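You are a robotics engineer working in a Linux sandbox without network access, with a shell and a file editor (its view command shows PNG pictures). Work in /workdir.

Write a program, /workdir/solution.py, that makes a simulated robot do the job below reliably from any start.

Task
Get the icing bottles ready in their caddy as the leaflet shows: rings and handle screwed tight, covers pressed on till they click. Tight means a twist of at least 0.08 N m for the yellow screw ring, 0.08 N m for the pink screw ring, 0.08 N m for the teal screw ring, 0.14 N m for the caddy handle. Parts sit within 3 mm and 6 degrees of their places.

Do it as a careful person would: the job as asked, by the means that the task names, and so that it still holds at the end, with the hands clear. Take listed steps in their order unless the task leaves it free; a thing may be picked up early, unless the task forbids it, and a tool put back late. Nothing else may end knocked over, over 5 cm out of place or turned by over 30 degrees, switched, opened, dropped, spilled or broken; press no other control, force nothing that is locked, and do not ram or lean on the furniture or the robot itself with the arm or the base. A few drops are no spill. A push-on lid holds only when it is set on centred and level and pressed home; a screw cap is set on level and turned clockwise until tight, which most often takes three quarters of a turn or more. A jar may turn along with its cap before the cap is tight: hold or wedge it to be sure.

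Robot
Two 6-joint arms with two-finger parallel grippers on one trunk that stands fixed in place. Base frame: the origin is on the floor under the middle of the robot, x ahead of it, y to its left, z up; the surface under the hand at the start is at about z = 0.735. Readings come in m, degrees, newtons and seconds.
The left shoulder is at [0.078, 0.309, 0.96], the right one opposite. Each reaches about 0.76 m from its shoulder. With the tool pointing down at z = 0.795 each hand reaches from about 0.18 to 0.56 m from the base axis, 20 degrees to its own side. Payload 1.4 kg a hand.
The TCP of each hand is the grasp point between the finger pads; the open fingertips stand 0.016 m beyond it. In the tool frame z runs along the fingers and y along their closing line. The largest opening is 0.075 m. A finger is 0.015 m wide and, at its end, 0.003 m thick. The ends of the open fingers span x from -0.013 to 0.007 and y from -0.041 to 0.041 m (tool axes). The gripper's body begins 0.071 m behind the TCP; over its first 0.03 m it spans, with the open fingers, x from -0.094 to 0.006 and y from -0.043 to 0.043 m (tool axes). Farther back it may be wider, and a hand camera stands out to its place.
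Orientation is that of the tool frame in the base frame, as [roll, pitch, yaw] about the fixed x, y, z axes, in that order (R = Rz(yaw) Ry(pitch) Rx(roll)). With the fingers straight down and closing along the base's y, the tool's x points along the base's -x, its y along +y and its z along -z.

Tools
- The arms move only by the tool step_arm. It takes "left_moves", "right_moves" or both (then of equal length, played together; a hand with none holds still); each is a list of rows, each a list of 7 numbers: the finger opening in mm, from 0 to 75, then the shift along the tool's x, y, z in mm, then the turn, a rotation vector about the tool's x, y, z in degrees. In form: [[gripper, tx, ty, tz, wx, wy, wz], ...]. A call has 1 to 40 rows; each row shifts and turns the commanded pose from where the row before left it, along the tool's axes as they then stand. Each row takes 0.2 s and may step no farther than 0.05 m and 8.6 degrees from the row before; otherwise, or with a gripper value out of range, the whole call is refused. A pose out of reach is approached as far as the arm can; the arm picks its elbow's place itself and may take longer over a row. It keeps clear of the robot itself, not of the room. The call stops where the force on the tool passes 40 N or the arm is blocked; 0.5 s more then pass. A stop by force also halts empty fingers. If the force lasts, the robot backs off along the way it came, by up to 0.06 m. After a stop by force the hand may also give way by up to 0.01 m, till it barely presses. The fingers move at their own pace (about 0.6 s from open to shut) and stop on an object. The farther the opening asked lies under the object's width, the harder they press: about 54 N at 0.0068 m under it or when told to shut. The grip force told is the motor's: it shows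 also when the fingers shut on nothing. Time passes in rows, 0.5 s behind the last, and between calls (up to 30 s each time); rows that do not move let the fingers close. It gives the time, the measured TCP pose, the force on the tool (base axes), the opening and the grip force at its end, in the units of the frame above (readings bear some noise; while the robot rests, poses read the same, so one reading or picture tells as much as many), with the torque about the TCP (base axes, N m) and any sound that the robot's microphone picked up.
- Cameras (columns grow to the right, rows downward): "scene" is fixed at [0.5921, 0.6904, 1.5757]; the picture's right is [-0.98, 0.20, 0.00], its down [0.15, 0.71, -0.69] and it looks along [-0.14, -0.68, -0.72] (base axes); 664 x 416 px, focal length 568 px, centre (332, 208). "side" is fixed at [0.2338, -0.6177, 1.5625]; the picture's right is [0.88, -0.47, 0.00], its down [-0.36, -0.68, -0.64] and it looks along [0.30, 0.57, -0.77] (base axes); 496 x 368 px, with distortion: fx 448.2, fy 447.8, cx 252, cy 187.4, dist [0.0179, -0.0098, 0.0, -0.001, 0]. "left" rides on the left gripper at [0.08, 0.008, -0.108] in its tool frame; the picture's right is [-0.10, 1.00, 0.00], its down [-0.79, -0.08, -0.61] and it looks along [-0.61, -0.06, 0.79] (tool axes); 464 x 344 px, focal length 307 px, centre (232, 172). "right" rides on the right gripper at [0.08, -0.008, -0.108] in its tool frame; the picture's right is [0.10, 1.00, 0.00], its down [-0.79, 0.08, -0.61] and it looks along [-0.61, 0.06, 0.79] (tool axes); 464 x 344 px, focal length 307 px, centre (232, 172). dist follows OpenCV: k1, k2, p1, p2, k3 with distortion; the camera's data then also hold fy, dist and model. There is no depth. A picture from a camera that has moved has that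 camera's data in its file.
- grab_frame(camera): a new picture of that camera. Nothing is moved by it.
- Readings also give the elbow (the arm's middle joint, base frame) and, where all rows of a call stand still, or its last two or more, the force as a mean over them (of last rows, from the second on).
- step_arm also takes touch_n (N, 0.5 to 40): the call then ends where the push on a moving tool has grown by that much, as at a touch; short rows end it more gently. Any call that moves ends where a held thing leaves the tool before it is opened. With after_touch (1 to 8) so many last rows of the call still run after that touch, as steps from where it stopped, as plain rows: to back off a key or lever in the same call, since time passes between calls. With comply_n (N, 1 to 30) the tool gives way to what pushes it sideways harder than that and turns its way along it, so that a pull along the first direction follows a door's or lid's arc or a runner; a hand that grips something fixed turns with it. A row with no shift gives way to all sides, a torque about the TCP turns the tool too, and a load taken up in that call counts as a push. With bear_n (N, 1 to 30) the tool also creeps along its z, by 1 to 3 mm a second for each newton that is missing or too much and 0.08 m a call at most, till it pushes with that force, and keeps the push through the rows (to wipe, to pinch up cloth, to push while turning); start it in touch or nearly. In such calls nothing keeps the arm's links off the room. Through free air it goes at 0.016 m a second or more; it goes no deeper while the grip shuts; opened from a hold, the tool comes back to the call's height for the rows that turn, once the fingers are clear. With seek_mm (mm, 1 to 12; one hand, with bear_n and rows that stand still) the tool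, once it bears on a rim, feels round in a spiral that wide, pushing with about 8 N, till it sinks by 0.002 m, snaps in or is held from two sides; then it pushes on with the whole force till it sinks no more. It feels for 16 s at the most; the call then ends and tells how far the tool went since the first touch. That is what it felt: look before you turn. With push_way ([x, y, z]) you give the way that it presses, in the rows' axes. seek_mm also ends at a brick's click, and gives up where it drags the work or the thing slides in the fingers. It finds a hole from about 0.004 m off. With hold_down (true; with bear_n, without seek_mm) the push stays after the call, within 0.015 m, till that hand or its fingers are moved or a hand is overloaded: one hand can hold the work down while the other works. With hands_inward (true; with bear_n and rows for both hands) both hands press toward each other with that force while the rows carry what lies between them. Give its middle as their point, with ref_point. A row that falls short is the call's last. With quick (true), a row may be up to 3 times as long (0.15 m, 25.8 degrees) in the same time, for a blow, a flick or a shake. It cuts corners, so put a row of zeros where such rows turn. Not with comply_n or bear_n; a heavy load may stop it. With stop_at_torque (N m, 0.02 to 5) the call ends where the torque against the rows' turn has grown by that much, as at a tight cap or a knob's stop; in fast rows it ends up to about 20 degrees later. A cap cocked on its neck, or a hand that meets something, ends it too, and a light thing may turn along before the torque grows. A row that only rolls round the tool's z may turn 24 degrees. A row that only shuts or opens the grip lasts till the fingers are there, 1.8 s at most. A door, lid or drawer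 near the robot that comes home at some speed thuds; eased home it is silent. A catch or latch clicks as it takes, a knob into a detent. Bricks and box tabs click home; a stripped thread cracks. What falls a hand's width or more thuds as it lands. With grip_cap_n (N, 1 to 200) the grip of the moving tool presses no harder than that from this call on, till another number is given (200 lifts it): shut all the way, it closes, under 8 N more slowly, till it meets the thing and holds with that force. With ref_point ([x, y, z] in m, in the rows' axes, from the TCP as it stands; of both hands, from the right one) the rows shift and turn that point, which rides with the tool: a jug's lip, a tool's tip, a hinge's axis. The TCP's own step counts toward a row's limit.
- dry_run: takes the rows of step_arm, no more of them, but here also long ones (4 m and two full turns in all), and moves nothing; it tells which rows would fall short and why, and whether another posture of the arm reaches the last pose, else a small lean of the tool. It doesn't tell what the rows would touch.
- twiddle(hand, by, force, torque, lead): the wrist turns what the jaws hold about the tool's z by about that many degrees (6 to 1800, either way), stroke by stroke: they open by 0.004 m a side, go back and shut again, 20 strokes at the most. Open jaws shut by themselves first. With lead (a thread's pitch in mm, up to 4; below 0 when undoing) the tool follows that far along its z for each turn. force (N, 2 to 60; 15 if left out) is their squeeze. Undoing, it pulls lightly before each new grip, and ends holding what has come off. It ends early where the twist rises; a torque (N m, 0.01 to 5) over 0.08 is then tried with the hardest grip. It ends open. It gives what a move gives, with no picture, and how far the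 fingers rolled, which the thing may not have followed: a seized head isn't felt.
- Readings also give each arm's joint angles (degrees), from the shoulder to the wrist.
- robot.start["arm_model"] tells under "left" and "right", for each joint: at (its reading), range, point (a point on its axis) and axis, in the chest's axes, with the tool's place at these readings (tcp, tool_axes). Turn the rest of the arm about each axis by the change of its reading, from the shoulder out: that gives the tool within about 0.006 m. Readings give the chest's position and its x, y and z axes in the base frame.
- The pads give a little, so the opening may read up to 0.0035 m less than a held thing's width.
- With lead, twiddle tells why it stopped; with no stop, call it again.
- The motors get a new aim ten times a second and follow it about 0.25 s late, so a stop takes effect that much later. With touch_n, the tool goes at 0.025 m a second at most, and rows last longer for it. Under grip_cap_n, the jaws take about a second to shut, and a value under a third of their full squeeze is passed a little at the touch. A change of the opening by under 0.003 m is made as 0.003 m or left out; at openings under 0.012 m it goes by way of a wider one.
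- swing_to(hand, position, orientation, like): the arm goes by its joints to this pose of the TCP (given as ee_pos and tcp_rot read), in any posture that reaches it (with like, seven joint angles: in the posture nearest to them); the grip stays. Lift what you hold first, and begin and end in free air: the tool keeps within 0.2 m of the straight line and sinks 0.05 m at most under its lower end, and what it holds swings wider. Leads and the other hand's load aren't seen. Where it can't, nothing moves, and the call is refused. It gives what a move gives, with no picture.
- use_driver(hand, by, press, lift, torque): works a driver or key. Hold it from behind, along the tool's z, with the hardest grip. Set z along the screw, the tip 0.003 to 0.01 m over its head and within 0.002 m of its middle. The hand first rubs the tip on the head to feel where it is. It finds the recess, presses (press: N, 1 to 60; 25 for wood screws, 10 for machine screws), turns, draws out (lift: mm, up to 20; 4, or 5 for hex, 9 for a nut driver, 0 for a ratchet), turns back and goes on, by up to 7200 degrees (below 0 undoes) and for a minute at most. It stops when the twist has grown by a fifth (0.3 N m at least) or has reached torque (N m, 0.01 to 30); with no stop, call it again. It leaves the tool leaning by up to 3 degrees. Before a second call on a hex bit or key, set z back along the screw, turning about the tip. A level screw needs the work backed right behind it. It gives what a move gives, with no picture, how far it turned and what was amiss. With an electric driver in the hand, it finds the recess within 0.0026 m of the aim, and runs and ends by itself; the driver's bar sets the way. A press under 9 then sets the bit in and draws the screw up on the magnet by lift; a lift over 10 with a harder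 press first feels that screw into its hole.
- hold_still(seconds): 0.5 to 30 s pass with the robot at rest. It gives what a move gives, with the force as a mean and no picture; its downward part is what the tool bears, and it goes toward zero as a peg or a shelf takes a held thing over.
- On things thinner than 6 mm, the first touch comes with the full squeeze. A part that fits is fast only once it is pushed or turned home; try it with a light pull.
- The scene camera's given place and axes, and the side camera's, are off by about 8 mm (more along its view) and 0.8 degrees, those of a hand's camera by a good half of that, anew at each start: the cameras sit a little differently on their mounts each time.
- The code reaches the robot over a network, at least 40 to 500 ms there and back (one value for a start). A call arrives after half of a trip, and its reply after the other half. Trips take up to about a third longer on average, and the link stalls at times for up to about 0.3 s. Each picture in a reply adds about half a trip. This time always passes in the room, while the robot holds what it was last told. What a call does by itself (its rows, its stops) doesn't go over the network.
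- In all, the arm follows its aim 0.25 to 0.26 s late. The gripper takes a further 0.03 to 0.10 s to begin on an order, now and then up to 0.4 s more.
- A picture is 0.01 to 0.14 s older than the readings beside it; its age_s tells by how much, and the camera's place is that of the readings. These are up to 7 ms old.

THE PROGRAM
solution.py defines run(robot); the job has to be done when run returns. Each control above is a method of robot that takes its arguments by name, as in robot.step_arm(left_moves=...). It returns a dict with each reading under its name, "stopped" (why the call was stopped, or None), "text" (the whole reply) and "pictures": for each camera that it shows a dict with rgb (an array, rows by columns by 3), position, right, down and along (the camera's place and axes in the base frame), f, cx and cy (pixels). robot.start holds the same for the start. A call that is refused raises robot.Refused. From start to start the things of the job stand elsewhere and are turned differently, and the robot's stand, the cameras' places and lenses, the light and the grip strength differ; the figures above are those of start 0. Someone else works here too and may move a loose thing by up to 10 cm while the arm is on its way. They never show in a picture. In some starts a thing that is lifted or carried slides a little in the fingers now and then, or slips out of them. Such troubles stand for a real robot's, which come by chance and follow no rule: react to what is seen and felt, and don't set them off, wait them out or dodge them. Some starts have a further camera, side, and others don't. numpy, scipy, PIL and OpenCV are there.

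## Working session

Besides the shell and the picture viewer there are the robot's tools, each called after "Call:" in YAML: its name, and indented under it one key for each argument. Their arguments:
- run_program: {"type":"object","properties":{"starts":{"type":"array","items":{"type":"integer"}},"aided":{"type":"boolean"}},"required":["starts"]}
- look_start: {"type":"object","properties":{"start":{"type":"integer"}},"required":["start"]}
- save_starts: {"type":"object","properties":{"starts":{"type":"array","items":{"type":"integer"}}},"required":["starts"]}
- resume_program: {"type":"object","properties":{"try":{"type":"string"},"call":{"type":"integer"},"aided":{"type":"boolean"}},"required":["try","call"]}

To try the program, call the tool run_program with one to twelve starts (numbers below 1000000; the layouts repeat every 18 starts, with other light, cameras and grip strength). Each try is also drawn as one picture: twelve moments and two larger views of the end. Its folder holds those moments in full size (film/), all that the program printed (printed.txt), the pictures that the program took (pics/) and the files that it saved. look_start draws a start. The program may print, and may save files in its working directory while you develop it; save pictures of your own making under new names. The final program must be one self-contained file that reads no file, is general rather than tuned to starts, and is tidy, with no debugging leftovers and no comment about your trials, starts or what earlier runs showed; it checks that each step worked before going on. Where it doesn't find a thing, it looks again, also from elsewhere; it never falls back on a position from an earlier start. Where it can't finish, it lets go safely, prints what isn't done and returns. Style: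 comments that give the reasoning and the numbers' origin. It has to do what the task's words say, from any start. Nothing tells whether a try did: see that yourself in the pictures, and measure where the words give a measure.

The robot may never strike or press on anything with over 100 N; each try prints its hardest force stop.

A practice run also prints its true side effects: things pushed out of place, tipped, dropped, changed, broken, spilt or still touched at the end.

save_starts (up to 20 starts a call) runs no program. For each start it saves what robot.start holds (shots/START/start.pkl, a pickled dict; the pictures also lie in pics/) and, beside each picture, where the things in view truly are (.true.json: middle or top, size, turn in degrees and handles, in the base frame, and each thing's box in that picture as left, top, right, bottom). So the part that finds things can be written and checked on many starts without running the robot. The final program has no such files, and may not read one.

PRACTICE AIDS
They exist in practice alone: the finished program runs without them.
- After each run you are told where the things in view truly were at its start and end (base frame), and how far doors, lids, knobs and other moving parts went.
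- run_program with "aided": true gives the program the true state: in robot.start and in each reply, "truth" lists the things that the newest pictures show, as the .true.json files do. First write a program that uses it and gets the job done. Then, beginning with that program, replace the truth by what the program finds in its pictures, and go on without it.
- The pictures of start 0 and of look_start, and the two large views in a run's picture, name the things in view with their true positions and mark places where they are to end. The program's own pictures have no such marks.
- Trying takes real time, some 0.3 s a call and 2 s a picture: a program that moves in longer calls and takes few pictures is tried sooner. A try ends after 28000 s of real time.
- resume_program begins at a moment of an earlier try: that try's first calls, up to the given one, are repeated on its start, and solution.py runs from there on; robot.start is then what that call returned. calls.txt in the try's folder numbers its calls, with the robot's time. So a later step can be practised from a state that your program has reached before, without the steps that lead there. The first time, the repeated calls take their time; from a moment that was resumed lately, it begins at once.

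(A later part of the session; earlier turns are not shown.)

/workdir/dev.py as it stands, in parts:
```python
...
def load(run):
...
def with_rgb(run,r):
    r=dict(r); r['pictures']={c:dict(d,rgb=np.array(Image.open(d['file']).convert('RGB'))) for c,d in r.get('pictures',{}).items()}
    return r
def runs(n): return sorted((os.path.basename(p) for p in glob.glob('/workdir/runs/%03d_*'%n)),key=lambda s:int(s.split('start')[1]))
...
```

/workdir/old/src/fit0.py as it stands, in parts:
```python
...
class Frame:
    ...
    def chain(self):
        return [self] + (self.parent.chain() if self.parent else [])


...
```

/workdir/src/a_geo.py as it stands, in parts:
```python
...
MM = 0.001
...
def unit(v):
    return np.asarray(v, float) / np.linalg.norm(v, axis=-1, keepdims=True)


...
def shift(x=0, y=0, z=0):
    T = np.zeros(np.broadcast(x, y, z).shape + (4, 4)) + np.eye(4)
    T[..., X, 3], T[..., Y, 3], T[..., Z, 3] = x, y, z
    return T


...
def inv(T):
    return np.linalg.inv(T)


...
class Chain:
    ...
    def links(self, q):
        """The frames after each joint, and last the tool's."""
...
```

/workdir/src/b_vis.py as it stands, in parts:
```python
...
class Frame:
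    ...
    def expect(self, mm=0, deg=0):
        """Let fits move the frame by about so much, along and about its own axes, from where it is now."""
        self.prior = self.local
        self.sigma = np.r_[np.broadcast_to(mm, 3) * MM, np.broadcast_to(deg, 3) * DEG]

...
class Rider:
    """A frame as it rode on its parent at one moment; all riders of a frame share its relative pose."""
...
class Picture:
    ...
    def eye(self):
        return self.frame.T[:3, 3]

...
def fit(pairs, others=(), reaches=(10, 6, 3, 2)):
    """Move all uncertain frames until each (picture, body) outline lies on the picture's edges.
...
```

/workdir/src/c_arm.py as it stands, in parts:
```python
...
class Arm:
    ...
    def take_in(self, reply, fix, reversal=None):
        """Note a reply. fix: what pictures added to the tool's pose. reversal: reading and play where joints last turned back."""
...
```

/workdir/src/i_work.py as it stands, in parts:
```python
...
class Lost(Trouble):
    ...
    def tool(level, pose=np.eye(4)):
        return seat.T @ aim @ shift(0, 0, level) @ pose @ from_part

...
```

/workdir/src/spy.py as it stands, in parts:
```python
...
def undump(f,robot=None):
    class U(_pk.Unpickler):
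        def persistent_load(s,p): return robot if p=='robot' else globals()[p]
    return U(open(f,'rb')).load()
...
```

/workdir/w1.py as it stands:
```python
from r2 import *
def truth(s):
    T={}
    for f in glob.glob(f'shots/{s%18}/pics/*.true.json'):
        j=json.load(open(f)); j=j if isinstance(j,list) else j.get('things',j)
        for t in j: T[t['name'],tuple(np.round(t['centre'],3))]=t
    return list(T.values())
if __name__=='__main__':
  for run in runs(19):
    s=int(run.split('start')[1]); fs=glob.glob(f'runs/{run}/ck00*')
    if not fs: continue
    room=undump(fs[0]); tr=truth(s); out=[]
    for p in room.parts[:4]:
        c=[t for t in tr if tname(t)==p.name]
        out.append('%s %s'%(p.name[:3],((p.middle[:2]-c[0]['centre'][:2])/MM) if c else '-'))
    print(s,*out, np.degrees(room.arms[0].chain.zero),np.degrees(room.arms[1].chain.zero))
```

View /workdir/tmp/m.png

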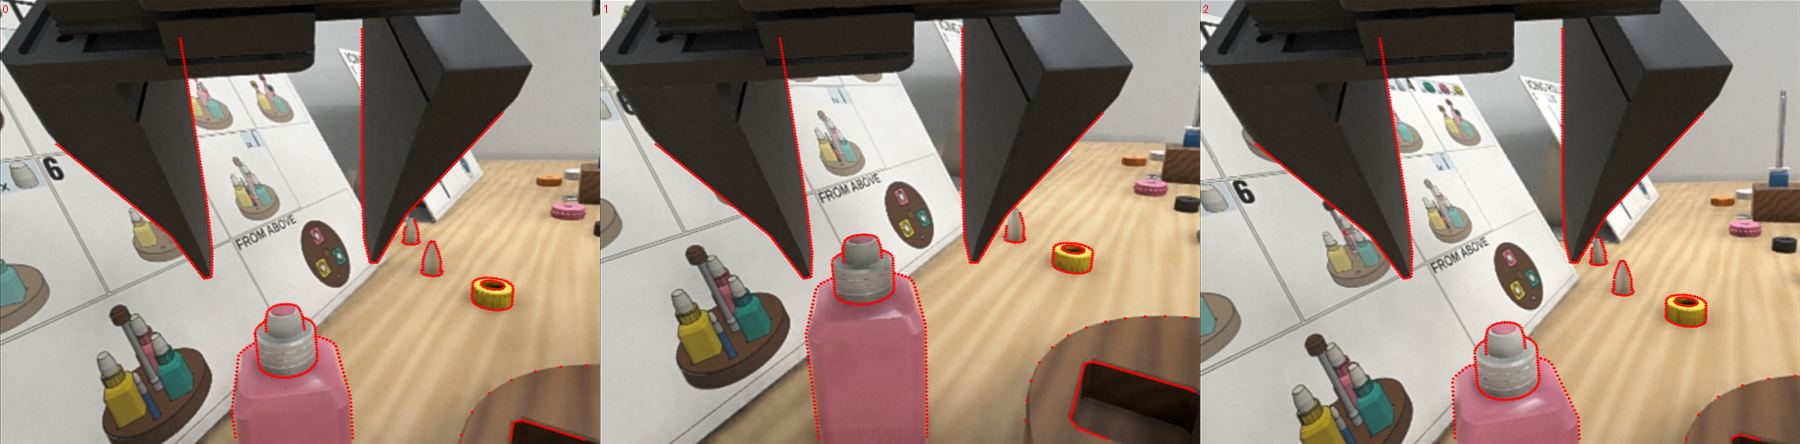

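```bash
cd /workdir && cat > w7.py <<'E'
from w1 import *
out=[]
for run in (runs(18)+runs(19))[int(sys.argv[1])::2]:
    cks=sorted((int(f[:-4].split('_')[-1]),f) for f in glob.glob(f'runs/{run}/ck*'))
    if not cks: continue
    L=[x for x in load(run) if x[0]!='note']; last=None
    for n,(name,k,r) in enumerate(L):
        if name=='refused': continue
        if 'left_ee_pos' in r: last=r
        if name!='grab_frame' or n<cks[0][0]: continue
        hand=k['camera']
        if last[hand+'_joint angles'][3]>36: continue
        room=undump([f for m,f in cks if m<=n][-1]); arm=room.arms[hand=='right']
        cur=room.seats[0].part
        parts=[p for p in room.parts if p is not cur]
        for p in room.parts:
            p.expect(); p.parent.expect()
        r=with_rgb(run,r); arm.load=None
        arm.play*=0; arm.take_in(last,np.eye(4)); T0=arm.T
        pic=Picture(r['pictures'][hand],Rider(arm.camera,arm.tool),[arm.tool],arm.gain)
        best=None
        rad=unit((arm.chain.links(arm.q)[3]-arm.chain.links(arm.q)[1])[:3,3])
        for d0 in (0,-0.008):
            arm.tool.local=np.eye(4); arm.tool.expect(5,0.3); arm.tool.local=inv(T0)@shift(*rad*d0)@T0
            s=fit([(pic,p) for p in parts],room.parts,(12,8,5,3,2)); sc=sum((x-.12).sum() for x in s)
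            if best is None or sc>best[0]: best=(sc,(arm.T-T0)[:3,3],sum(len(x) for x in s))
        e=(arm.chain.stand-arm.chain.base)[:3,3]
        print(run,n,hand[0],'elbow %.1f sh %.1f'%(last[hand+'_joint angles'][3],last[hand+'_joint angles'][1]),'score %.0f/%d'%(best[0],best[2]),'radial %.1f'%(best[1]@rad/MM),best[1]/MM,'e_rad %.1f'%(e@rad/MM),'F',last[hand+'_contact_force'],flush=True)
E
python3 w7.py 0 > tmp/w7_0.txt 2>&1 & python3 w7.py 1 > tmp/w7_1.txt 2>&1; wait; cat tmp/w7_?.txt | awk '{split($9,a,"/"); if (a[1]>40) print}' | sort -k5,5n | cut -c1-140 | head -90; cat tmp/u10_0.txt | tail -3
```

```text
018_start5 363 r elbow 26.1 sh 66.1 score 54/501 radial -0.4 [-1.6  0.5  0.9] e_rad -3.3 F [-0.3, -0.3, -0.9]
019_start110 951 r elbow 26.6 sh 72.0 score 93/660 radial -0.1 [ 0.1 -0.1 -0.7] e_rad 3.8 F [-0.4, 0.4, -0.1]
019_start110 300 l elbow 26.9 sh 63.3 score 101/425 radial -1.1 [-1.7 -0.7  0.1] e_rad -1.8 F [0.8, 0.2, 0.6]
019_start108 135 l elbow 27.2 sh 67.5 score 87/170 radial -10.5 [-9.8  3.3 -1.9] e_rad -13.1 F [-4.1, 1.3, -0.4]
018_start4 549 r elbow 27.3 sh 68.3 score 59/145 radial 1.7 [0.8 1.4 1.1] e_rad 1.3 F [-0.6, -1.8, 0.8]
019_start110 962 r elbow 27.4 sh 70.6 score 118/700 radial 0.0 [-0.7  1.0 -1.9] e_rad 3.8 F [2.0, 3.4, -0.4]
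018_start15 263 l elbow 28.4 sh 64.7 score 176/631 radial -1.4 [-2.1 -0.2  0.2] e_rad 12.3 F [-0.1, -0.9, -0.5]
019_start110 167 l elbow 28.5 sh 65.7 score 47/240 radial -0.7 [-1.9 -1.2  1.1] e_rad -1.8 F [-1.7, 1.0, -0.9]
019_start108 154 l elbow 28.7 sh 69.1 score 96/189 radial -9.6 [-8.9  3.6 -1.3] e_rad -13.3 F [-1.7, 0.1, -1.4]
019_start105 225 l elbow 29.4 sh 64.3 score 232/652 radial -2.7 [-3.2  0.6  0.3] e_rad 12.3 F [-0.4, 0.3, 0.4]
018_start2 168 l elbow 29.6 sh 65.4 score 57/291 radial 0.8 [-0.5 -2.5  0.5] e_rad -2.3 F [1.0, -1.4, 0.3]
019_start100 182 l elbow 30.2 sh 66.6 score 199/727 radial 0.5 [-0.2 -1.4  1.3] e_rad 1.1 F [-2.8, 0.2, -0.2]
018_start13 441 r elbow 30.3 sh 59.4 score 84/577 radial -0.4 [ 0.8 -3.0 -0.6] e_rad 3.4 F [-2.5, 0.0, 0.0]
018_start13 444 r elbow 30.3 sh 59.5 score 90/577 radial -0.3 [ 0.9 -2.9 -0.5] e_rad 3.4 F [-2.8, -0.7, -0.3]
018_start13 447 r elbow 30.3 sh 59.4 score 87/576 radial -0.6 [ 0.7 -2.7 -1.0] e_rad 3.4 F [-0.4, 0.3, -0.3]
018_start13 452 r elbow 30.3 sh 59.4 score 72/577 radial -0.9 [ 0.2 -2.2 -1.1] e_rad 3.4 F [0.0, 1.0, 0.4]
018_start17 443 r elbow 30.3 sh 61.7 score 63/631 radial -0.1 [ 0.1  0.6 -0.9] e_rad -2.7 F [4.3, 1.1, 0.6]
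018_start13 438 r elbow 30.4 sh 59.4 score 92/579 radial -0.2 [ 0.9 -2.7 -0.7] e_rad 3.4 F [-3.7, -0.1, -0.4]
019_start107 554 r elbow 30.5 sh 62.5 score 44/328 radial -0.2 [-1.0  1.3 -0.2] e_rad -1.7 F [3.5, 1.2, 0.8]
018_start5 157 l elbow 31.9 sh 64.6 score 212/714 radial -0.0 [-0.5 -1.8  0.4] e_rad -2.0 F [-2.9, -0.2, -1.1]
018_start2 811 l elbow 32.1 sh 61.1 score 46/355 radial -0.7 [-1.3 -1.4 -0.6] e_rad -2.2 F [2.3, -1.0, 0.3]
018_start10 162 l elbow 32.2 sh 66.1 score 148/741 radial 0.1 [-0.8 -2.3  0.6] e_rad 1.3 F [-1.8, 0.2, -1.4]
018_start4 281 r elbow 32.2 sh 63.9 score 50/146 radial 2.2 [0.7 3.5 0.1] e_rad 1.0 F [-2.8, -1.1, -0.1]
018_start7 230 l elbow 32.5 sh 62.6 score 95/703 radial 1.8 [ 1.2 -1.7 -0.5] e_rad 2.9 F [-0.1, 1.0, 0.0]
018_start10 309 r elbow 33.5 sh 61.3 score 82/309 radial 1.5 [1.2 0.8 0.5] e_rad -4.6 F [-1.7, -1.6, -1.3]
019_start110 948 r elbow 33.5 sh 69.0 score 83/646 radial -0.6 [-0.6  0.1 -1.6] e_rad 3.8 F [2.8, 4.4, 0.6]
018_start2 544 r elbow 33.8 sh 58.0 score 127/682 radial 2.1 [ 2.6 -2.7  0.8] e_rad 5.0 F [0.9, -0.3, -0.3]
018_start2 728 l elbow 33.9 sh 59.7 score 127/742 radial -0.3 [ 0.8  0.9 -1.1] e_rad -1.9 F [2.0, -1.8, 0.9]
018_start5 283 l elbow 33.9 sh 61.8 score 223/965 radial -1.3 [-1.9 -2.6  0.3] e_rad -1.9 F [-0.2, 0.1, -0.3]
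019_start110 956 r elbow 33.9 sh 72.4 score 106/710 radial 0.2 [-0.1  0.4 -0.7] e_rad 3.8 F [0.5, 2.3, 1.7]
018_start4 574 r elbow 34.2 sh 61.1 score 159/561 radial -0.1 [ 0.4 -1.0  0.2] e_rad 1.3 F [-3.3, -1.1, -0.9]
019_start100 408 r elbow 35.5 sh 58.4 score 103/470 radial 0.2 [-0.7  1.3 -0.2] e_rad -4.1 F [0.5, 1.5, 1.3]
019_start100 130 r elbow 35.6 sh 57.4 score 199/806 radial -0.0 [-1.4  1.4 -0.7] e_rad -3.9 F [0.6, -0.3, -0.7]
018_start1 419 l elbow 35.7 sh 56.9 score 55/454 radial 0.2 [-0.3  0.1  1.2] e_rad -5.8 F [-1.5, 0.8, -0.8]
019_start107 470 r elbow 35.7 sh 59.0 score 44/641 radial 0.3 [ 0.3 -0.8  0.7] e_rad -2.4 F [0.6, 0.0, -0.8]
018_start16 126 r elbow 35.9 sh 57.8 score 318/1042 radial 0.6 [-0.2  0.6  0.7] e_rad 14.5 F [-0.5, 0.9, 0.4]
```

```bash
cd /workdir && grep -n "joint_room" src/[a-z]_*.py | cut -c1-170; cat tmp/u10_0.txt | tail; ps aux | grep u10 | head -3; cat u10.py u11.py; grep -n "NO ENTRY" -B28 runs/019_start102/say.txt | sed -n 1,75p | cut -c1-170 | grep -v fit@
```

```text
src/a_geo.py:150:def joint_room(q):
src/d_room.py:53:    need = min(joint_room(q), 3 * DEG) - DEG
src/d_room.py:59:        good = np.nonzero(joint_room(postures) >= need)[0]
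src/d_room.py:173:        good = joint_room(q) > 5 * DEG
src/g_survey.py:31:        q = q[joint_room(q) > 5 * DEG]
src/h_plan.py:57:    cost, room = np.full(len(q), np.inf), joint_room(q)
src/h_plan.py:59:    room[rows] = np.minimum(room[rows], joint_room(arm.chain.ik(shift(0, 0, lift) @ tools[rows])) + DEG)
agent    11026  0.0  0.0   4320  2644 ?        S    09:02   0:00 grep u10
from u8 import *
for f in sorted(glob.glob('/workdir/runs/*/cal.pkl'))[int(sys.argv[1])::2]:
    run=f.split('/')[-2]; room,keep=undump(f); pics=keep['pics']; parts=[keep['caddy']]; tr=truth(run); rows=[]
    with held_fast(p.frame.parent for p in pics):
        for kind,colour,count in KIT:
            new=[]
            for score,part in candidates(pics,kind,colour,parts)[:count+5]:
                d=min([norm((part.middle-t['centre'])[:2]) for t in tr if tname(t)==part.name] or [9])
                views=[pic for pic in pics if in_sight(pic,apply(part.T,part.marks[0][1]),pic.hiders).mean()>0.5]
                views=sorted(views,key=lambda pic:norm(pic.eye-part.middle))
                rows.append(dict(run=run,kind=kind,score=score,err=d,at=part.middle,far=norm(part.middle-parts[0].middle),free=0,free2=0))
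                if d<0.012: new.append(part)
            parts+=new
    pickle.dump(rows,open(f'/workdir/runs/{run}/ev2.pkl','wb'))
from dev import *
rows=[r for f in glob.glob('runs/*/ev2.pkl') for r in pickle.load(open(f,'rb'))]
for kind in('nozzle','cover','ring','bottle','brush','handle'):
    R=[r for r in rows if r['kind']==kind]; T=[r for r in R if r['err']<0.012]; F=[r for r in R if r['err']>=0.012]; sc=lambda r:r['score']-max(0,r['far']-0.42)
    show=lambda L:' '.join('%.2f(%.2f %.2f)'%(sc(r),r['free'],r['free2']) for r in L)
    print(kind,len(T)); print('  T low',show(sorted(T,key=sc)[:6])); print('  T least free',show(sorted(T,key=lambda r:r['free'])[:6])); print('  F',show(sorted(F,key=sc)[::-1][:9]))
136-  dropped False [ 1.1 -1.9 -1.2 -0.3 -1.6  0.5] [-0.6 -1.0 -0.4] -
137-  slid [-0.1 -0.2  1.3 -0.1  0.5 -0.0] [-0.1  1.2  1.8] -
138-  entered [-0.4  0.0  1.1 -0.0  0.5 -0.0] [-0.3  0.3  1.3] -
140-  in hand [ 1.4  0.0 -1.8  0.4  0.6 -0.0] width 17.4 0.42
141-  seen [ 0.2  0.0  0.7 -0.3  0.8 -0.3]
142-  watch d 0.30 angle 68 az 67 elev 16 shown 1.00 arm 0.0 cost 4.6
144-  final [ 0.3 -0.0  1.0  0.2 -0.2 -0.0] 0.42 -
145-== step 5 nozzle t 667 call 360
146-pick nozzle right lean 8 cost 0.8 rest None
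150-  at [ 0.3 -1.0 -0.1] [ 2.1  1.1 -0.2]
152-  in hand [-0.6  0.1  0.1  0.1 -0.8 -0.0] width 17.7 0.45
153-  lead 0 [0.8 1.9]
154-  watch d 0.33 angle 96 az 87 elev 22 shown 0.50 arm 0.0 cost 7.7
155-  watch d 0.36 angle 62 az 127 elev 34 shown 0.62 arm 0.0 cost 7.8
157-  in hand [-1.0  0.0  0.6  0.1 -0.6 -0.0] width 17.7 0.40
158-  over [ 1.1  0.1 18.2 -0.3  0.6 -0.0]
160-  in hand [-1.1  0.0  0.8  0.2 -0.4 -0.0] width 17.7 0.38
161-  over [-0.7 -1.9  6.5 -0.8  0.6  0.0]
162-  dropped True [-0.5  0.3 -1.0 -0.8  0.6 -0.0] [-1.0 -0.7  0.2] -
163-  slid [0.7 3.6 7.2 1.0 0.0 0.2] [-1.3 -1.5  1.8] -
164:  NO ENTRY
--
418-  grip width 10.9 of 11.9 force 41.7
420-  in hand [-0.8  0.0  0.6  0.0  0.5  0.3] width 10.9 0.49
422-  in hand [-1.9 -0.1  1.9  0.0 -2.1 -0.1] width 10.9 0.20
423-  put down [0.4 0.0 0.3] [-0.4  2.4  1.2] [-0.6  0.3  0.2]
425-pick handle left lean 31 cost 2.6 rest None
429-  at [ 0.1 -0.1  0.8] [-1.3 -0.3  0.6]
430-  grip width 28.9 of 29.8 force 45.2
432-  in hand [ 1.1  0.0 -1.3 -0.1 -0.7  0.1] width 28.9 0.42
433-  watch d 0.39 angle 90 az -127 elev 34 shown 0.75 arm 0.0 cost 6.8
434-  watch d 0.33 angle 90 az -57 elev 34 shown 0.88 arm 0.0 cost 5.5
436-  in hand [ 0.3 -0.0 -0.1 -0.2 -0.6  0.2] width 28.9 0.41
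437-  over [ 2.1 -1.7 18.6  0.2 -0.0 -0.6]
439-  in hand [ 0.4 -0.0 -0.2 -0.1 -0.5  0.1] width 28.9 0.40
440-  over [-2.7  1.2  6.8 -0.1  0.5 -0.2]
441-  dropped False [ 0.9  0.5 -0.9 -0.7  0.8  0.0] [-0.6  0.1 -0.1] -
442-  entered [ 3.4  0.9  4.2  0.2 -0.8 -0.1] [ 0.6  0.1 -0.5] -
444-  in hand [ 0.5 -0.0 -0.4 -0.1  0.8 -0.1] width 28.9 0.38
445-  seen [ 0.1 -0.3  5.0  0.0  0.6 -0.2]
446:  NO ENTRY
--
469-   turn 1100 trail 0.7 M 0.09 twist 0.10 [-0.4 -0.3  0.6] - - 
470-   turn 1250 trail 0.5 M 0.08 twist 0.08 [-0.8 -0.2  0.7] - - 
471-   turn 1400 trail 0.7 M 0.06 twist 0.08 [-0.9 -0.5  0.8] - - 
472-   turn 1420 trail 0.6 M 0.03 twist 0.06 [ 0.2 -0.8  1.0] - - 
473-   turn 1440 trail 1.6 M 0.20 twist 0.22 [ 0.3 -0.8  0.3] - - 
474-   turn 1460 trail 2.7 M 0.34 twist 0.37 [-0.2  0.3  0.1] - - 
475-  watch d 0.30 angle 90 az -117 elev 16 shown 1.00 arm 0.0 cost 4.3
477-  final [ 0.7  0.3  0.9 -0.1 -0.2 -0.0] 0.43 -
478-== step 13 brush t 2459 call 1087
479-pick brush left lean 8 cost 1.1 rest None
483-  at [-0.7 -0.0  0.1] [-0.7  0.8  1.2]
```

```bash
cd /workdir && awk '/^== step 13/{p=1} p' runs/019_start102/say.txt | cut -c1-170 | grep -v 'fit@' | head -60; grep -h "^  lead" runs/01[89]*/say.txt | awk '{print}' | grep -c inf;  for f in runs/01[89]*/say.txt; do awk -v f=$f '/^== step/{st=$4} /^  lead/ && /inf/ {print f,st,$0}' $f; done
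```

```text
== step 13 brush t 2459 call 1087
pick brush left lean 8 cost 1.1 rest None
  at [-0.7 -0.0  0.1] [-0.7  0.8  1.2]
  in hand [ 0.7  0.1 -2.0 -0.4  0.0  0.1] width 11.7 0.31
  lead 0 [inf inf]
  watch d 0.36 angle 96 az -117 elev 22 shown 1.00 arm 0.0 cost 4.8
  watch d 0.36 angle 106 az -67 elev 22 shown 1.00 arm 0.0 cost 5.2
  in hand [ 1.8  0.0 -2.0 -0.0  1.7  0.0] width 11.2 0.39
  over [-1.4 -2.9 17.0 -0.1  1.9 -0.2]
  in hand [ 1.5 -0.1 -1.5  0.2  1.7  0.0] width 11.2 0.38
  over [ 1.2  1.0  8.6 -0.1  0.3  0.2]
  dropped False [ 2.6  0.3  1.4 -0.6  0.2  0.1] [-1.9  1.5  3.1] -
  slid [ 9.4  2.9 25.5  0.4 -2.5 -0.2] [-0.9  1.3  3.4] -
  NO ENTRY
  watch d 0.39 angle 81 az -127 elev 28 shown 1.00 arm 0.0 cost 4.8
  watch d 0.36 angle 103 az -77 elev 16 shown 1.00 arm 0.0 cost 5.0
  in hand [ 1.9  0.0 -1.9  0.2  2.8  0.0] width 11.2 0.42
  over [ 8.8  3.0  9.0  2.8 10.2 -0.0]
  in hand [ 1.5 -0.1 -1.7  0.5  2.1 -0.0] width 11.2 0.35
  over [ 7.7 -3.4  7.0 -0.7 -1.4 -0.5]
  in hand [ 1.6 -0.2 -1.8  0.6  2.1 -0.0] width 11.2 0.36
  over [ 6.2 -1.2  7.4 -0.3 -1.0 -0.2]
  in hand [ 1.7 -0.1 -1.9  0.5  2.1 -0.0] width 11.2 0.35
  over [ 3.5  0.8  6.6  0.1 -0.1 -0.3]
  dropped False [ 2.6  1.1  1.5 -0.0  0.2 -0.3] [-0.8  0.7  0.2] -
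  slid [ 8.8  3.2 24.4  0.7 -2.4 -0.4] [-1.2  0.9  3.6] -
  NO ENTRY
  watch d 0.33 angle 102 az -117 elev 10 shown 1.00 arm 0.0 cost 4.8
  watch d 0.42 angle 86 az -77 elev 34 shown 1.00 arm 0.0 cost 5.6
  in hand [ 1.8  0.0 -1.8  0.1  2.9  0.1] width 11.2 0.44
  over [ 3.7  2.0  7.6  3.1 10.9 -0.6]
  in hand [ 1.5 -0.1 -1.6  0.4  2.4  0.0] width 11.2 0.44
  over [ 8.5  1.4  6.5 -0.1 -1.8 -0.2]
  in hand [ 1.5 -0.2 -1.6  0.7  2.3 -0.0] width 11.2 0.44
  over [ 5.6  3.0  6.7  0.4 -0.9 -0.1]
  in hand [ 1.6 -0.1 -1.7  0.5  2.6  0.0] width 11.2 0.45
  over [ 4.7  2.9  6.9  0.6 -0.4 -0.1]
  dropped False [ 4.3  1.9  1.3  0.1 -0.2 -0.1] [-0.1  0.4  0.9] -
  slid [ 0.2  2.1 24.2  0.8 -1.2 -0.4] [-1.9  1.6  3.1] -
  NO ENTRY
  watch d 0.42 angle 77 az -127 elev 34 shown 1.00 arm 0.0 cost 5.7
  watch d 0.36 angle 105 az -87 elev 16 shown 1.00 arm 0.0 cost 5.0
  in hand [ 2.6  0.1 -0.5 -0.1 -2.6  0.1] width 11.2 0.33
  over [-8.2 -2.4  7.3  1.9  7.9 -0.4]
  in hand [ 2.7 -0.0 -1.9 -0.6 -3.2  0.2] width 11.2 0.36
  over [-2.4 -1.3  6.1 -0.4  0.0  0.1]
  dropped False [ 4.5  0.7  1.8 -0.3 -1.1 -0.0] [-0.6  1.5  1.9] -
  slid [-6.6  1.6 24.2  0.7  0.6  0.0] [-1.8  1.0  3.4] -
  NO ENTRY
  watch d 0.39 angle 82 az -117 elev 28 shown 1.00 arm 0.0 cost 5.0
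  watch d 0.42 angle 94 az -87 elev 22 shown 1.00 arm 0.0 cost 5.0
  in hand [  3.2  -0.4  -1.7  -0.8 -13.9   0.2] width 11.2 0.36
  over [-1.4 -3.4 13.0  0.9  3.3  0.2]
  in hand [  3.3  -0.4  -2.1  -0.7 -13.5   0.2] width 11.2 0.33
  over [-3.0 -1.4  6.9 -0.3  0.9  0.1]
  in hand [  2.8  -0.4  -1.1  -0.7 -13.6   0.2] width 11.2 0.35
  over [ 1.1 -2.9  5.0 -0.2 -0.0 -0.2]
  in hand [  3.1  -0.4  -1.5  -0.5 -13.2   0.2] width 11.2 0.31
  over [-11.9  -2.3   8.1  -0.7   2.5   0.1]
  dropped True [ 0.5  1.8  0.8 -0.1  0.3 -0.1] [-0.4  0.3  1.5] -
72
runs/018_start1/say.txt pink   lead 2 [inf 1.0 0.8 0.8]
runs/018_start1/say.txt nozzle   lead 0 [0.6 inf]
runs/018_start1/say.txt nozzle   lead 0 [0.4 inf]
runs/018_start10/say.txt pink   lead 2 [inf inf 1.3 1.3]
runs/018_start10/say.txt teal   lead 0 [0.6 0.8 inf 0.9]
runs/018_start10/say.txt nozzle   lead 0 [1.3 inf]
runs/018_start10/say.txt nozzle   lead 1 [inf 0.6]
runs/018_start13/say.txt pink   lead 0 [0.6 inf 1.7 0.7]
runs/018_start13/say.txt nozzle   lead 0 [0.6 inf]
runs/018_start13/say.txt nozzle   lead 0 [0.4 inf]
runs/018_start14/say.txt teal   lead 0 [0.4 inf 0.9 0.5]
runs/018_start14/say.txt nozzle   lead 0 [0.7 inf]
runs/018_start15/say.txt pink   lead 2 [2.7 2.4 1.8 inf]
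runs/018_start15/say.txt yellow   lead 1 [1.7 0.6 1.0 inf]
runs/018_start15/say.txt nozzle   lead 0 [0.8 inf]
runs/018_start16/say.txt pink   lead 1 [1.1 1.1 1.2 inf]
runs/018_start16/say.txt teal   lead 0 [0.7 0.9 inf 1.1]
runs/018_start16/say.txt yellow   lead 1 [0.6 0.5 0.7 inf]
runs/018_start16/say.txt nozzle   lead 0 [1.1 inf]
runs/018_start17/say.txt nozzle   lead 0 [0.8 inf]
runs/018_start17/say.txt nozzle   lead 0 [0.6 inf]
runs/018_start17/say.txt nozzle   lead 0 [0.4 inf]
runs/018_start17/say.txt brush   lead 1 [inf 0.9]
runs/018_start2/say.txt pink   lead 0 [1.1 1.2 inf 3.0]
runs/018_start2/say.txt yellow   lead 0 [0.6 0.6 inf 0.8]
runs/018_start2/say.txt teal   lead 0 [0.9 1.1 1.1 inf]
runs/018_start2/say.txt nozzle   lead 0 [1.1 inf]
runs/018_start2/say.txt nozzle   lead 0 [0.8 inf]
runs/018_start4/say.txt pink   lead 0 [2.0 2.2 inf 2.6]
runs/018_start4/say.txt yellow   lead 0 [1.0 1.0 inf 1.9]
runs/018_start4/say.txt nozzle   lead 0 [1.9 inf]
runs/018_start4/say.txt nozzle   lead 0 [1.0 inf]
runs/018_start4/say.txt nozzle   lead 0 [1.0 inf]
runs/018_start5/say.txt pink   lead 0 [0.7 inf inf 0.8]
runs/018_start5/say.txt teal   lead 0 [0.5 0.6 inf 0.7]
runs/018_start5/say.txt nozzle   lead 1 [inf 0.8]
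runs/018_start5/say.txt nozzle   lead 0 [1.5 inf]
runs/018_start7/say.txt teal   lead 3 [1.0 1.4 inf 1.0]
runs/018_start8/say.txt pink   lead 0 [0.8 inf inf 0.9]
runs/019_start100/say.txt pink   lead 2 [inf inf 1.2 1.2]
runs/019_start100/say.txt teal   lead 3 [0.8 inf 0.9 0.6]
runs/019_start100/say.txt nozzle   lead 0 [1.0 inf]
runs/019_start100/say.txt nozzle   lead 1 [inf 0.6]
runs/019_start100/say.txt nozzle   lead 0 [0.9 inf]
runs/019_start102/say.txt brush   lead 0 [inf inf]
runs/019_start103/say.txt pink   lead 0 [0.6 inf 2.2 0.7]
runs/019_start103/say.txt nozzle   lead 0 [0.7 inf]
runs/019_start103/say.txt nozzle   lead 0 [0.4 inf]
runs/019_start103/say.txt brush   lead 1 [inf 0.7]
runs/019_start104/say.txt teal   lead 0 [0.4 inf 1.0 0.5]
runs/019_start104/say.txt nozzle   lead 0 [0.7 inf]
runs/019_start104/say.txt brush   lead 1 [inf 0.7]
runs/019_start105/say.txt yellow   lead 1 [1.3 0.6 0.9 inf]
runs/019_start105/say.txt nozzle   lead 1 [inf 0.8]
runs/019_start105/say.txt brush   lead 1 [inf 0.9]
runs/019_start107/say.txt nozzle   lead 0 [0.8 inf]
runs/019_start107/say.txt nozzle   lead 0 [0.6 inf]
runs/019_start107/say.txt nozzle   lead 0 [0.4 inf]
runs/019_start107/say.txt brush   lead 1 [inf 1.0]
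runs/019_start107/say.txt brush   lead 1 [inf 1.5]
runs/019_start108/say.txt teal   lead 2 [0.7 0.7 0.7 inf]
runs/019_start108/say.txt nozzle   lead 0 [0.8 inf]
runs/019_start108/say.txt nozzle   lead 0 [1.1 inf]
runs/019_start109/say.txt pink   lead 2 [inf 1.0 0.8 0.8]
runs/019_start109/say.txt nozzle   lead 0 [0.8 inf]
runs/019_start110/say.txt pink   lead 0 [1.1 1.2 inf inf]
runs/019_start110/say.txt teal   lead 1 [0.9 0.9 0.9 inf]
runs/019_start110/say.txt yellow   lead 0 [0.6 0.7 inf 0.9]
runs/019_start110/say.txt nozzle   lead 0 [1.1 inf]
runs/019_start110/say.txt nozzle   lead 0 [0.8 inf]
runs/019_start110/say.txt nozzle   lead 0 [0.6 inf]
runs/019_start111/say.txt teal   lead 2 [inf 0.8 0.5 0.6]
```

```bash
cd /workdir && grep -n "TROUBLE" -B12 -A14 runs/019_start111/say.txt | grep -v fit@ | cut -c1-200 | head -60; echo; grep -h "   turn" runs/01[89]*/say.txt | sed 's/\[/ /;s/\]/ /' | awk '{t=$2; tw=$8; d=sqrt($9*$9+$10*$10); if (tw<0.125) {n++; if (d>2) a++; if (d>2.5) b++; if (d>3) c++; if (d>3.5) e++; if (tw>0.11) f++; if (tw>0.1) g++} else if (tw<=0.16) print}  END{print n,a,b,c,e,f,g}'
```

```text
213-   turn 1250 trail 0.3 M 0.04 twist 0.04 [0.1 0.4 0.7] - - 
214-   turn 1370 trail 0.5 M 0.05 twist 0.06 [-0.2  0.2  1.2] - - 
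215-   turn 1490 trail 0.4 M 0.04 twist 0.05 [-0.4  0.6  1.1] - - 
216-   turn 1610 trail 0.5 M 0.04 twist 0.06 [-0.2  0.1  0.8] - - 
217-   turn 1655 trail 0.4 M 0.12 twist 0.09 [ 0.6 -1.0  1.1] - - 
218-   turn 1675 trail 0.5 M 0.04 twist 0.06 [ 0.4 -0.3 -0.1] - - 
219-   turn 1695 trail 0.6 M 0.09 twist 0.09 [-0.1  0.2 -0.6] - - 
220-   turn 1715 trail 1.0 M 0.14 twist 0.14 [0.0 0.6 0.4] - - 
221-   turn 1730 trail 2.2 M 0.35 twist 0.34 [-0.4  0.4 -0.1] - - 
222-   turn 1750 trail 1.2 M 0.10 twist 0.14 [-3.3 -0.1  1.6] - - 
223-   turn 1770 trail 1.2 M 0.10 twist 0.14 [-7.9  2.2 -0.5] - - 
224-   turn 1790 trail 0.4 M 0.16 twist 0.11 [-7.0  6.3 -1.6] - - 
225:TROUBLE turning the pink ring was stopped: stopped in row 7 (left hand): the held thing left the tool; the commanded pose is now the measured one ['stopped in row 7 (left hand): the held thing lef
226-  regrip right lean 20 angle 120 cost 1.9
230-  at [-3.9 -1.6 -4.0] [ 0.7  1.0 -0.2]
231-  at [-0.3  1.1  2.4] [-3.1 -0.8  0.4]
232-   turn 1810 trail 2.4 M 0.39 twist 0.37 [ 0.1 -0.1  1.2] - - 
233-   turn 1830 trail 2.9 M 0.43 twist 0.43 [-0.5 -1.2  0.5] - - 
234-  watch d 0.30 angle 86 az 138 elev 16 shown 1.00 arm 0.0 cost 4.4
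236-  final [-0.6  0.4 -0.6 -0.1  0.4 -0.0] 0.29 -
237-== step 7 teal ring t 1285 call 576
238-pick teal ring right lean 8 cost 0.5 rest None

   turn 1695 trail 1.1 M 0.13 twist 0.14  -0.8 -0.4 -0.3  [-0.0 -0.8 -1.7] y116 t0 foot 92 1] y178 t0 foot 8 
   turn 1700 trail 1.2 M 0.14 twist 0.16  -1.0  0.4 -0.6  [ 0.7  0.6 -1.8] y12 t0 foot 91 2] y-92 t0 foot 8 
   turn 1710 trail 1.0 M 0.11 twist 0.13  -1.5  0.9  0.5  [-0.4  1.1 -1.6] y-94 t0 foot 92 .0] y89 t0 foot 8 
   turn 1750 trail 0.7 M 0.23 twist 0.16  -4.5  6.2 -0.1  [-0.4  1.1 -1.6] y-104 t0 foot 91 .0] y89 t0 foot 8 
   turn 1770 trail 1.0 M 0.11 twist 0.13  -1.5 -3.7  0.3  [-0.3  1.3 -1.9] y-177 t0 foot 91 3] y-91 t0 foot 8 
   turn 1695 trail 1.1 M 0.15 twist 0.16  -0.0  1.2  0.2  [-0.1  1.7 -1.7] y-36 t0 foot 92 1] y-91 t0 foot 8 
   turn 1720 trail 1.1 M 0.13 twist 0.15  2.0 1.3 0.9  [-0.1  1.7 -1.7] y-46 t0 foot 91 1] y-91 t0 foot 8 
   turn 1695 trail 1.1 M 0.14 twist 0.15  0.5 0.5 0.2  [-0.2  1.1 -1.6] y167 t0 foot 92 1.0] y3 t0 foot 8 
   turn 1695 trail 1.0 M 0.17 twist 0.16  0.2 0.7 0.1  [ 0.6  1.1 -1.5] y-37 t0 foot 92 ] y-178 t0 foot 8 
   turn 1700 trail 1.0 M 0.14 twist 0.15  0.2 1.4 0.3  [ 0.6  1.1 -1.5] y-42 t0 foot 91 ] y-178 t0 foot 8 
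   turn 1720 trail 1.1 M 0.15 twist 0.16  -0.2 -0.8 -0.0  [ 1.6  1.1 -0.5] y-43 t0 foot 91 ] y-178 t0 foot 8 
   turn 1695 trail 0.8 M 0.14 twist 0.13   0.3 -0.1 -0.0  [-0.6  0.2 -1.5] y-61 t0 foot 92 .9] y-6 t0 foot 8 
   turn 1695 trail 1.0 M 0.11 twist 0.13  -0.7  0.3  0.3  [-0.1 -0.0 -1.5] y-105 t0 foot 92 .9] y84 t0 foot 8 
   turn 1700 trail 1.0 M 0.11 twist 0.13  -0.3  0.6 -0.0  [-0.1 -0.0 -1.5] y-110 t0 foot 92 .9] y84 t0 foot 8 
   turn 1695 trail 1.1 M 0.15 twist 0.15  -0.8 -2.0 -0.2  [-0.3 -0.5 -1.5] y120 t0 foot 92 .9] y84 t0 foot 8 
   turn 1700 trail 1.2 M 0.13 twist 0.16  -0.8 -2.0 -0.0  [-0.3 -0.5 -1.5] y115 t0 foot 92 .9] y84 t0 foot 8 
   turn 1770 trail 0.9 M 0.16 twist 0.15  2.0 1.2 0.7  [ 1.1 -0.8 -1.4] y53 t0 foot 91 8] y-92 t0 foot 8 
   turn 1695 trail 1.2 M 0.14 twist 0.16  -0.9 -0.8  0.1  [ 0.9 -0.2 -1.4] y-106 t0 foot 91 .8] y-3 t0 foot 8 
   turn 1700 trail 1.2 M 0.13 twist 0.15  -1.1 -0.7  0.0  [ 0.9 -0.2 -1.4] y-111 t0 foot 91 .8] y-3 t0 foot 8 
   turn 1695 trail 0.8 M 0.13 twist 0.13  -1.1  0.1  0.5  [-0.9  0.4 -1.6] y-11 t0 foot 92 0] y177 t0 foot 8 
   turn 1740 trail 1.0 M 0.15 twist 0.15  -0.6 -1.2 -0.0  [ 0.1  0.4 -0.6] y-17 t0 foot 91 0] y177 t0 foot 8 
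   turn 1440 trail 1.2 M 0.15 twist 0.16   0.9  1.4 -0.3  [ 1.2 -0.4 -1.3] y-104 t0 foot 30 8] y-90 t0 foot 0 
   turn 1710 trail 0.8 M 0.17 twist 0.15   1.0 -0.5  0.4  [-0.5 -0.6 -1.3] y-61 t1 foot 91 7] y179 t1 foot 8 
   turn 1695 trail 0.9 M 0.15 twist 0.14   0.4  0.3 -0.7  [-0.5 -0.7 -1.3] y-32 t1 foot 91 7] y179 t0 foot 8 
   turn 1730 trail 1.2 M 0.15 twist 0.16  1.0 0.6 0.2  [ 0.5 -0.7 -0.3] y-45 t0 foot 91 7] y179 t0 foot 8 
   turn 1440 trail 0.9 M 0.18 twist 0.15   0.6 -0.3  0.0  [ 0.4 -0.8 -1.5] y-146 t0 foot 30 0] y-89 t0 foot 0 
   turn 1695 trail 0.9 M 0.13 twist 0.13   0.5  0.9 -0.3  [ 0.1  0.9 -1.5] y-38 t0 foot 92 9] y-96 t0 foot 8 
   turn 1440 trail 1.2 M 0.12 twist 0.15   0.8  0.9 -0.7  [ 0.5  0.1 -1.3] y170 t0 foot 30 8] y-93 t0 foot 0 
   turn 1710 trail 0.9 M 0.19 twist 0.16   1.7 -0.5  0.4  [ 0.3 -0.0 -1.6] y-30 t0 foot 91 0] y-92 t0 foot 8 
   turn 1730 trail 0.9 M 0.15 twist 0.14   4.6 -2.7 -0.8  [-0.7 -0.0 -1.6] y-30 t1 foot 91 0] y-92 t1 foot 8 
   turn 1695 trail 1.0 M 0.13 twist 0.14   0.5  0.3 -0.5  [ 0.2  0.7 -1.8] y-121 t0 foot 92 .2] y-3 t0 foot 8 
   turn 1440 trail 1.1 M 0.11 twist 0.14   1.5 -0.7  0.1  [ 0.2 -0.6 -1.4] y-173 t0 foot 30 9] y-90 t0 foot 0 
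   turn 1480 trail 1.1 M 0.15 twist 0.16  1.1 0.5 0.1  [ 0.2 -0.6 -1.4] y169 t0 foot 30 9] y-90 t0 foot 0 
   turn 1690 trail 0.9 M 0.16 twist 0.15   0.5 -0.3  0.5  [ 0.3 -0.7 -1.6] y79 t0 foot 92 .0] y-4 t0 foot 8 
   turn 1710 trail 1.0 M 0.16 twist 0.16  0.6 0.9 0.2  [-0.3 -0.3 -1.4] y-5 t0 foot 91 8] y-95 t0 foot 8 
   turn 1730 trail 1.0 M 0.18 twist 0.16  -3.4  0.0 -0.5  [-0.3 -0.3 -1.4] y-5 t0 foot 91 8] y-95 t0 foot 8 
   turn 1715 trail 1.1 M 0.15 twist 0.15  -0.4 -0.5  0.2  [ 0.6  1.3 -1.2] y-175 t0 foot 92 ] y-177 t0 foot 8 
   turn 1750 trail 0.6 M 0.17 twist 0.13  4.0 1.3 1.0  [ 0.6  0.3 -1.2] y176 t0 foot 91 ] y-177 t0 foot 8 
   turn 1695 trail 1.0 M 0.17 twist 0.16  -1.6  2.1  0.1  [ 0.4  1.9 -1.6] y42 t0 foot 91 1.0] y3 t0 foot 8 
   turn 1695 trail 0.8 M 0.21 twist 0.16  -0.5  1.0  0.1  [ 0.2  1.6 -1.5] y135 t0 foot 92 0.9] y3 t0 foot 8 
   turn 1700 trail 1.0 M 0.16 twist 0.16  -0.3  1.2  0.1  [ 0.2  1.6 -1.5] y130 t0 foot 92 0.9] y3 t0 foot 8 
   turn 1695 trail 1.0 M 0.15 twist 0.15  -0.7  1.3 -0.3  [-0.4  0.7 -1.4] y-170 t1 foot 92 .8] y88 t1 foot 8 
   turn 1695 trail 1.1 M 0.14 twist 0.15  -1.1  0.3  0.1  [-0.8  1.3 -1.5] y91 t0 foot 92 .9] y87 t0 foot 8 
   turn 1695 trail 0.8 M 0.16 twist 0.14  1.4 0.1 0.2  [ 0.8 -0.8 -1.0] y-15 t0 foot 91 4] y-93 t0 foot 8 
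   turn 1700 trail 1.0 M 0.17 twist 0.16  -1.5  0.1  0.0  [ 0.1  0.4 -1.3] y-71 t0 foot 91 7] y-93 t0 foot 8 
   turn 1695 trail 0.8 M 0.15 twist 0.13  -0.7  1.6  0.2  [ 0.4  0.7 -1.3] y21 t0 foot 91 .7] y87 t0 foot 8 
   turn 1700 trail 0.9 M 0.16 twist 0.15  -0.7  1.8 -0.1  [ 0.4  0.7 -0.3] y16 t0 foot 91 .7] y87 t0 foot 8 
   turn 1710 trail 1.0 M 0.15 twist 0.15  0.7 0.1 0.2  - - 
   turn 1695 trail 0.8 M 0.13 twist 0.13  -0.5  0.1  0.1  - - 
   turn 1715 trail 0.8 M 0.16 twist 0.14  -2.9  0.7  0.4  - - 
   turn 1695 trail 1.0 M 0.14 twist 0.14  0.5 0.5 0.4  - - 
   turn 1700 trail 1.1 M 0.14 twist 0.15   0.7  0.3 -0.0  - - 
   turn 170 trail 1.2 M 0.11 twist 0.14  -1.2 -0.4  1.1  - - 
   turn 1440 trail 1.2 M 0.14 twist 0.16   0.8  0.3 -0.8  - - 
   turn 1695 trail 0.9 M 0.19 twist 0.16  0.1 1.1 0.3  - - 
   turn 1700 trail 1.1 M 0.16 twist 0.16   0.4  1.5 -0.7  - - 
   turn 1695 trail 1.0 M 0.16 twist 0.16   1.0 -0.6  0.6  - - 
   turn 1700 trail 1.0 M 0.17 twist 0.16   0.0 -0.3 -0.1  - - 
   turn 1695 trail 0.7 M 0.16 twist 0.13  0.1 1.0 0.2  - - 
   turn 1695 trail 0.9 M 0.13 twist 0.13   0.5  0.2 -0.5  - - 
   turn 1695 trail 0.9 M 0.16 twist 0.14  0.3 1.3 0.2  - - 
   turn 1700 trail 1.0 M 0.16 twist 0.15  0.4 1.3 0.2  - - 
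   turn 1720 trail 1.0 M 0.17 twist 0.16  -0.7 -0.6  0.2  - - 
   turn 1695 trail 0.9 M 0.16 twist 0.15   0.3  0.4 -0.0  - - 
   turn 1695 trail 1.1 M 0.14 twist 0.15   0.4 -0.1  0.1  - - 
   turn 1695 trail 0.9 M 0.14 twist 0.14  -0.8 -0.5 -0.1  - - 
   turn 1700 trail 1.1 M 0.10 twist 0.13  -0.6 -0.4  0.1  - - 
   turn 1740 trail 1.2 M 0.14 twist 0.16  -3.0  0.6  0.0  - - 
   turn 1740 trail 1.2 M 0.13 twist 0.16  0.5 0.3 0.1  - - 
   turn 1700 trail 1.0 M 0.14 twist 0.14  -1.0  0.1  0.3  - - 
   turn 1740 trail 0.9 M 0.16 twist 0.15  -1.4 -0.5  0.3  - - 
   turn 1440 trail 1.3 M 0.09 twist 0.14   1.4  0.1 -0.4  - - 
   turn 1695 trail 0.9 M 0.15 twist 0.14   0.2 -0.0  0.0  - - 
   turn 1695 trail 1.0 M 0.16 twist 0.16   0.3  0.5 -0.5  - - 
   turn 1720 trail 1.1 M 0.12 twist 0.14  0.4 0.2 0.9  - - 
   turn 1695 trail 0.8 M 0.17 twist 0.15   0.6  0.6 -0.5  - - 
   turn 1715 trail 0.8 M 0.16 twist 0.14  0.6 2.5 0.6  - - 
   turn 1750 trail 1.2 M 0.09 twist 0.13  -4.0 -0.2  0.2  - - 
   turn 1695 trail 1.1 M 0.14 twist 0.15  -0.3  0.3 -1.1  - - 
   turn 1695 trail 1.0 M 0.14 twist 0.15  -1.0 -0.1 -0.4  - - 
   turn 1700 trail 0.9 M 0.18 twist 0.16  -0.7 -0.2  0.1  - - 
   turn 1695 trail 1.1 M 0.16 twist 0.16   0.6 -0.2 -0.1  - - 
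   turn 1695 trail 1.0 M 0.12 twist 0.13   0.9 -0.1  0.3  - - 
   turn 1720 trail 1.0 M 0.13 twist 0.14  1.2 0.5 0.7  - - 
   turn 1730 trail 1.0 M 0.15 twist 0.15   0.9 -0.6 -0.2  - - 
   turn 1695 trail 1.0 M 0.13 twist 0.14   0.4 -0.5 -0.6  - - 
   turn 1730 trail 0.9 M 0.12 twist 0.13   0.6 -1.4  0.1  - - 
   turn 1715 trail 1.0 M 0.14 twist 0.14  0.0 0.6 0.4  - - 
   turn 1750 trail 1.2 M 0.10 twist 0.14  -3.3 -0.1  1.6  - - 
   turn 1770 trail 1.2 M 0.10 twist 0.14  -7.9  2.2 -0.5  - - 
   turn 1700 trail 0.9 M 0.15 twist 0.15  -1.0  0.1  0.1  - - 
   turn 1740 trail 1.0 M 0.17 twist 0.16  1.4 1.3 0.4  - - 
   turn 1695 trail 1.0 M 0.13 twist 0.14   1.6 -0.5  1.3  - - 
1275 61 20 10 6 6 24
```

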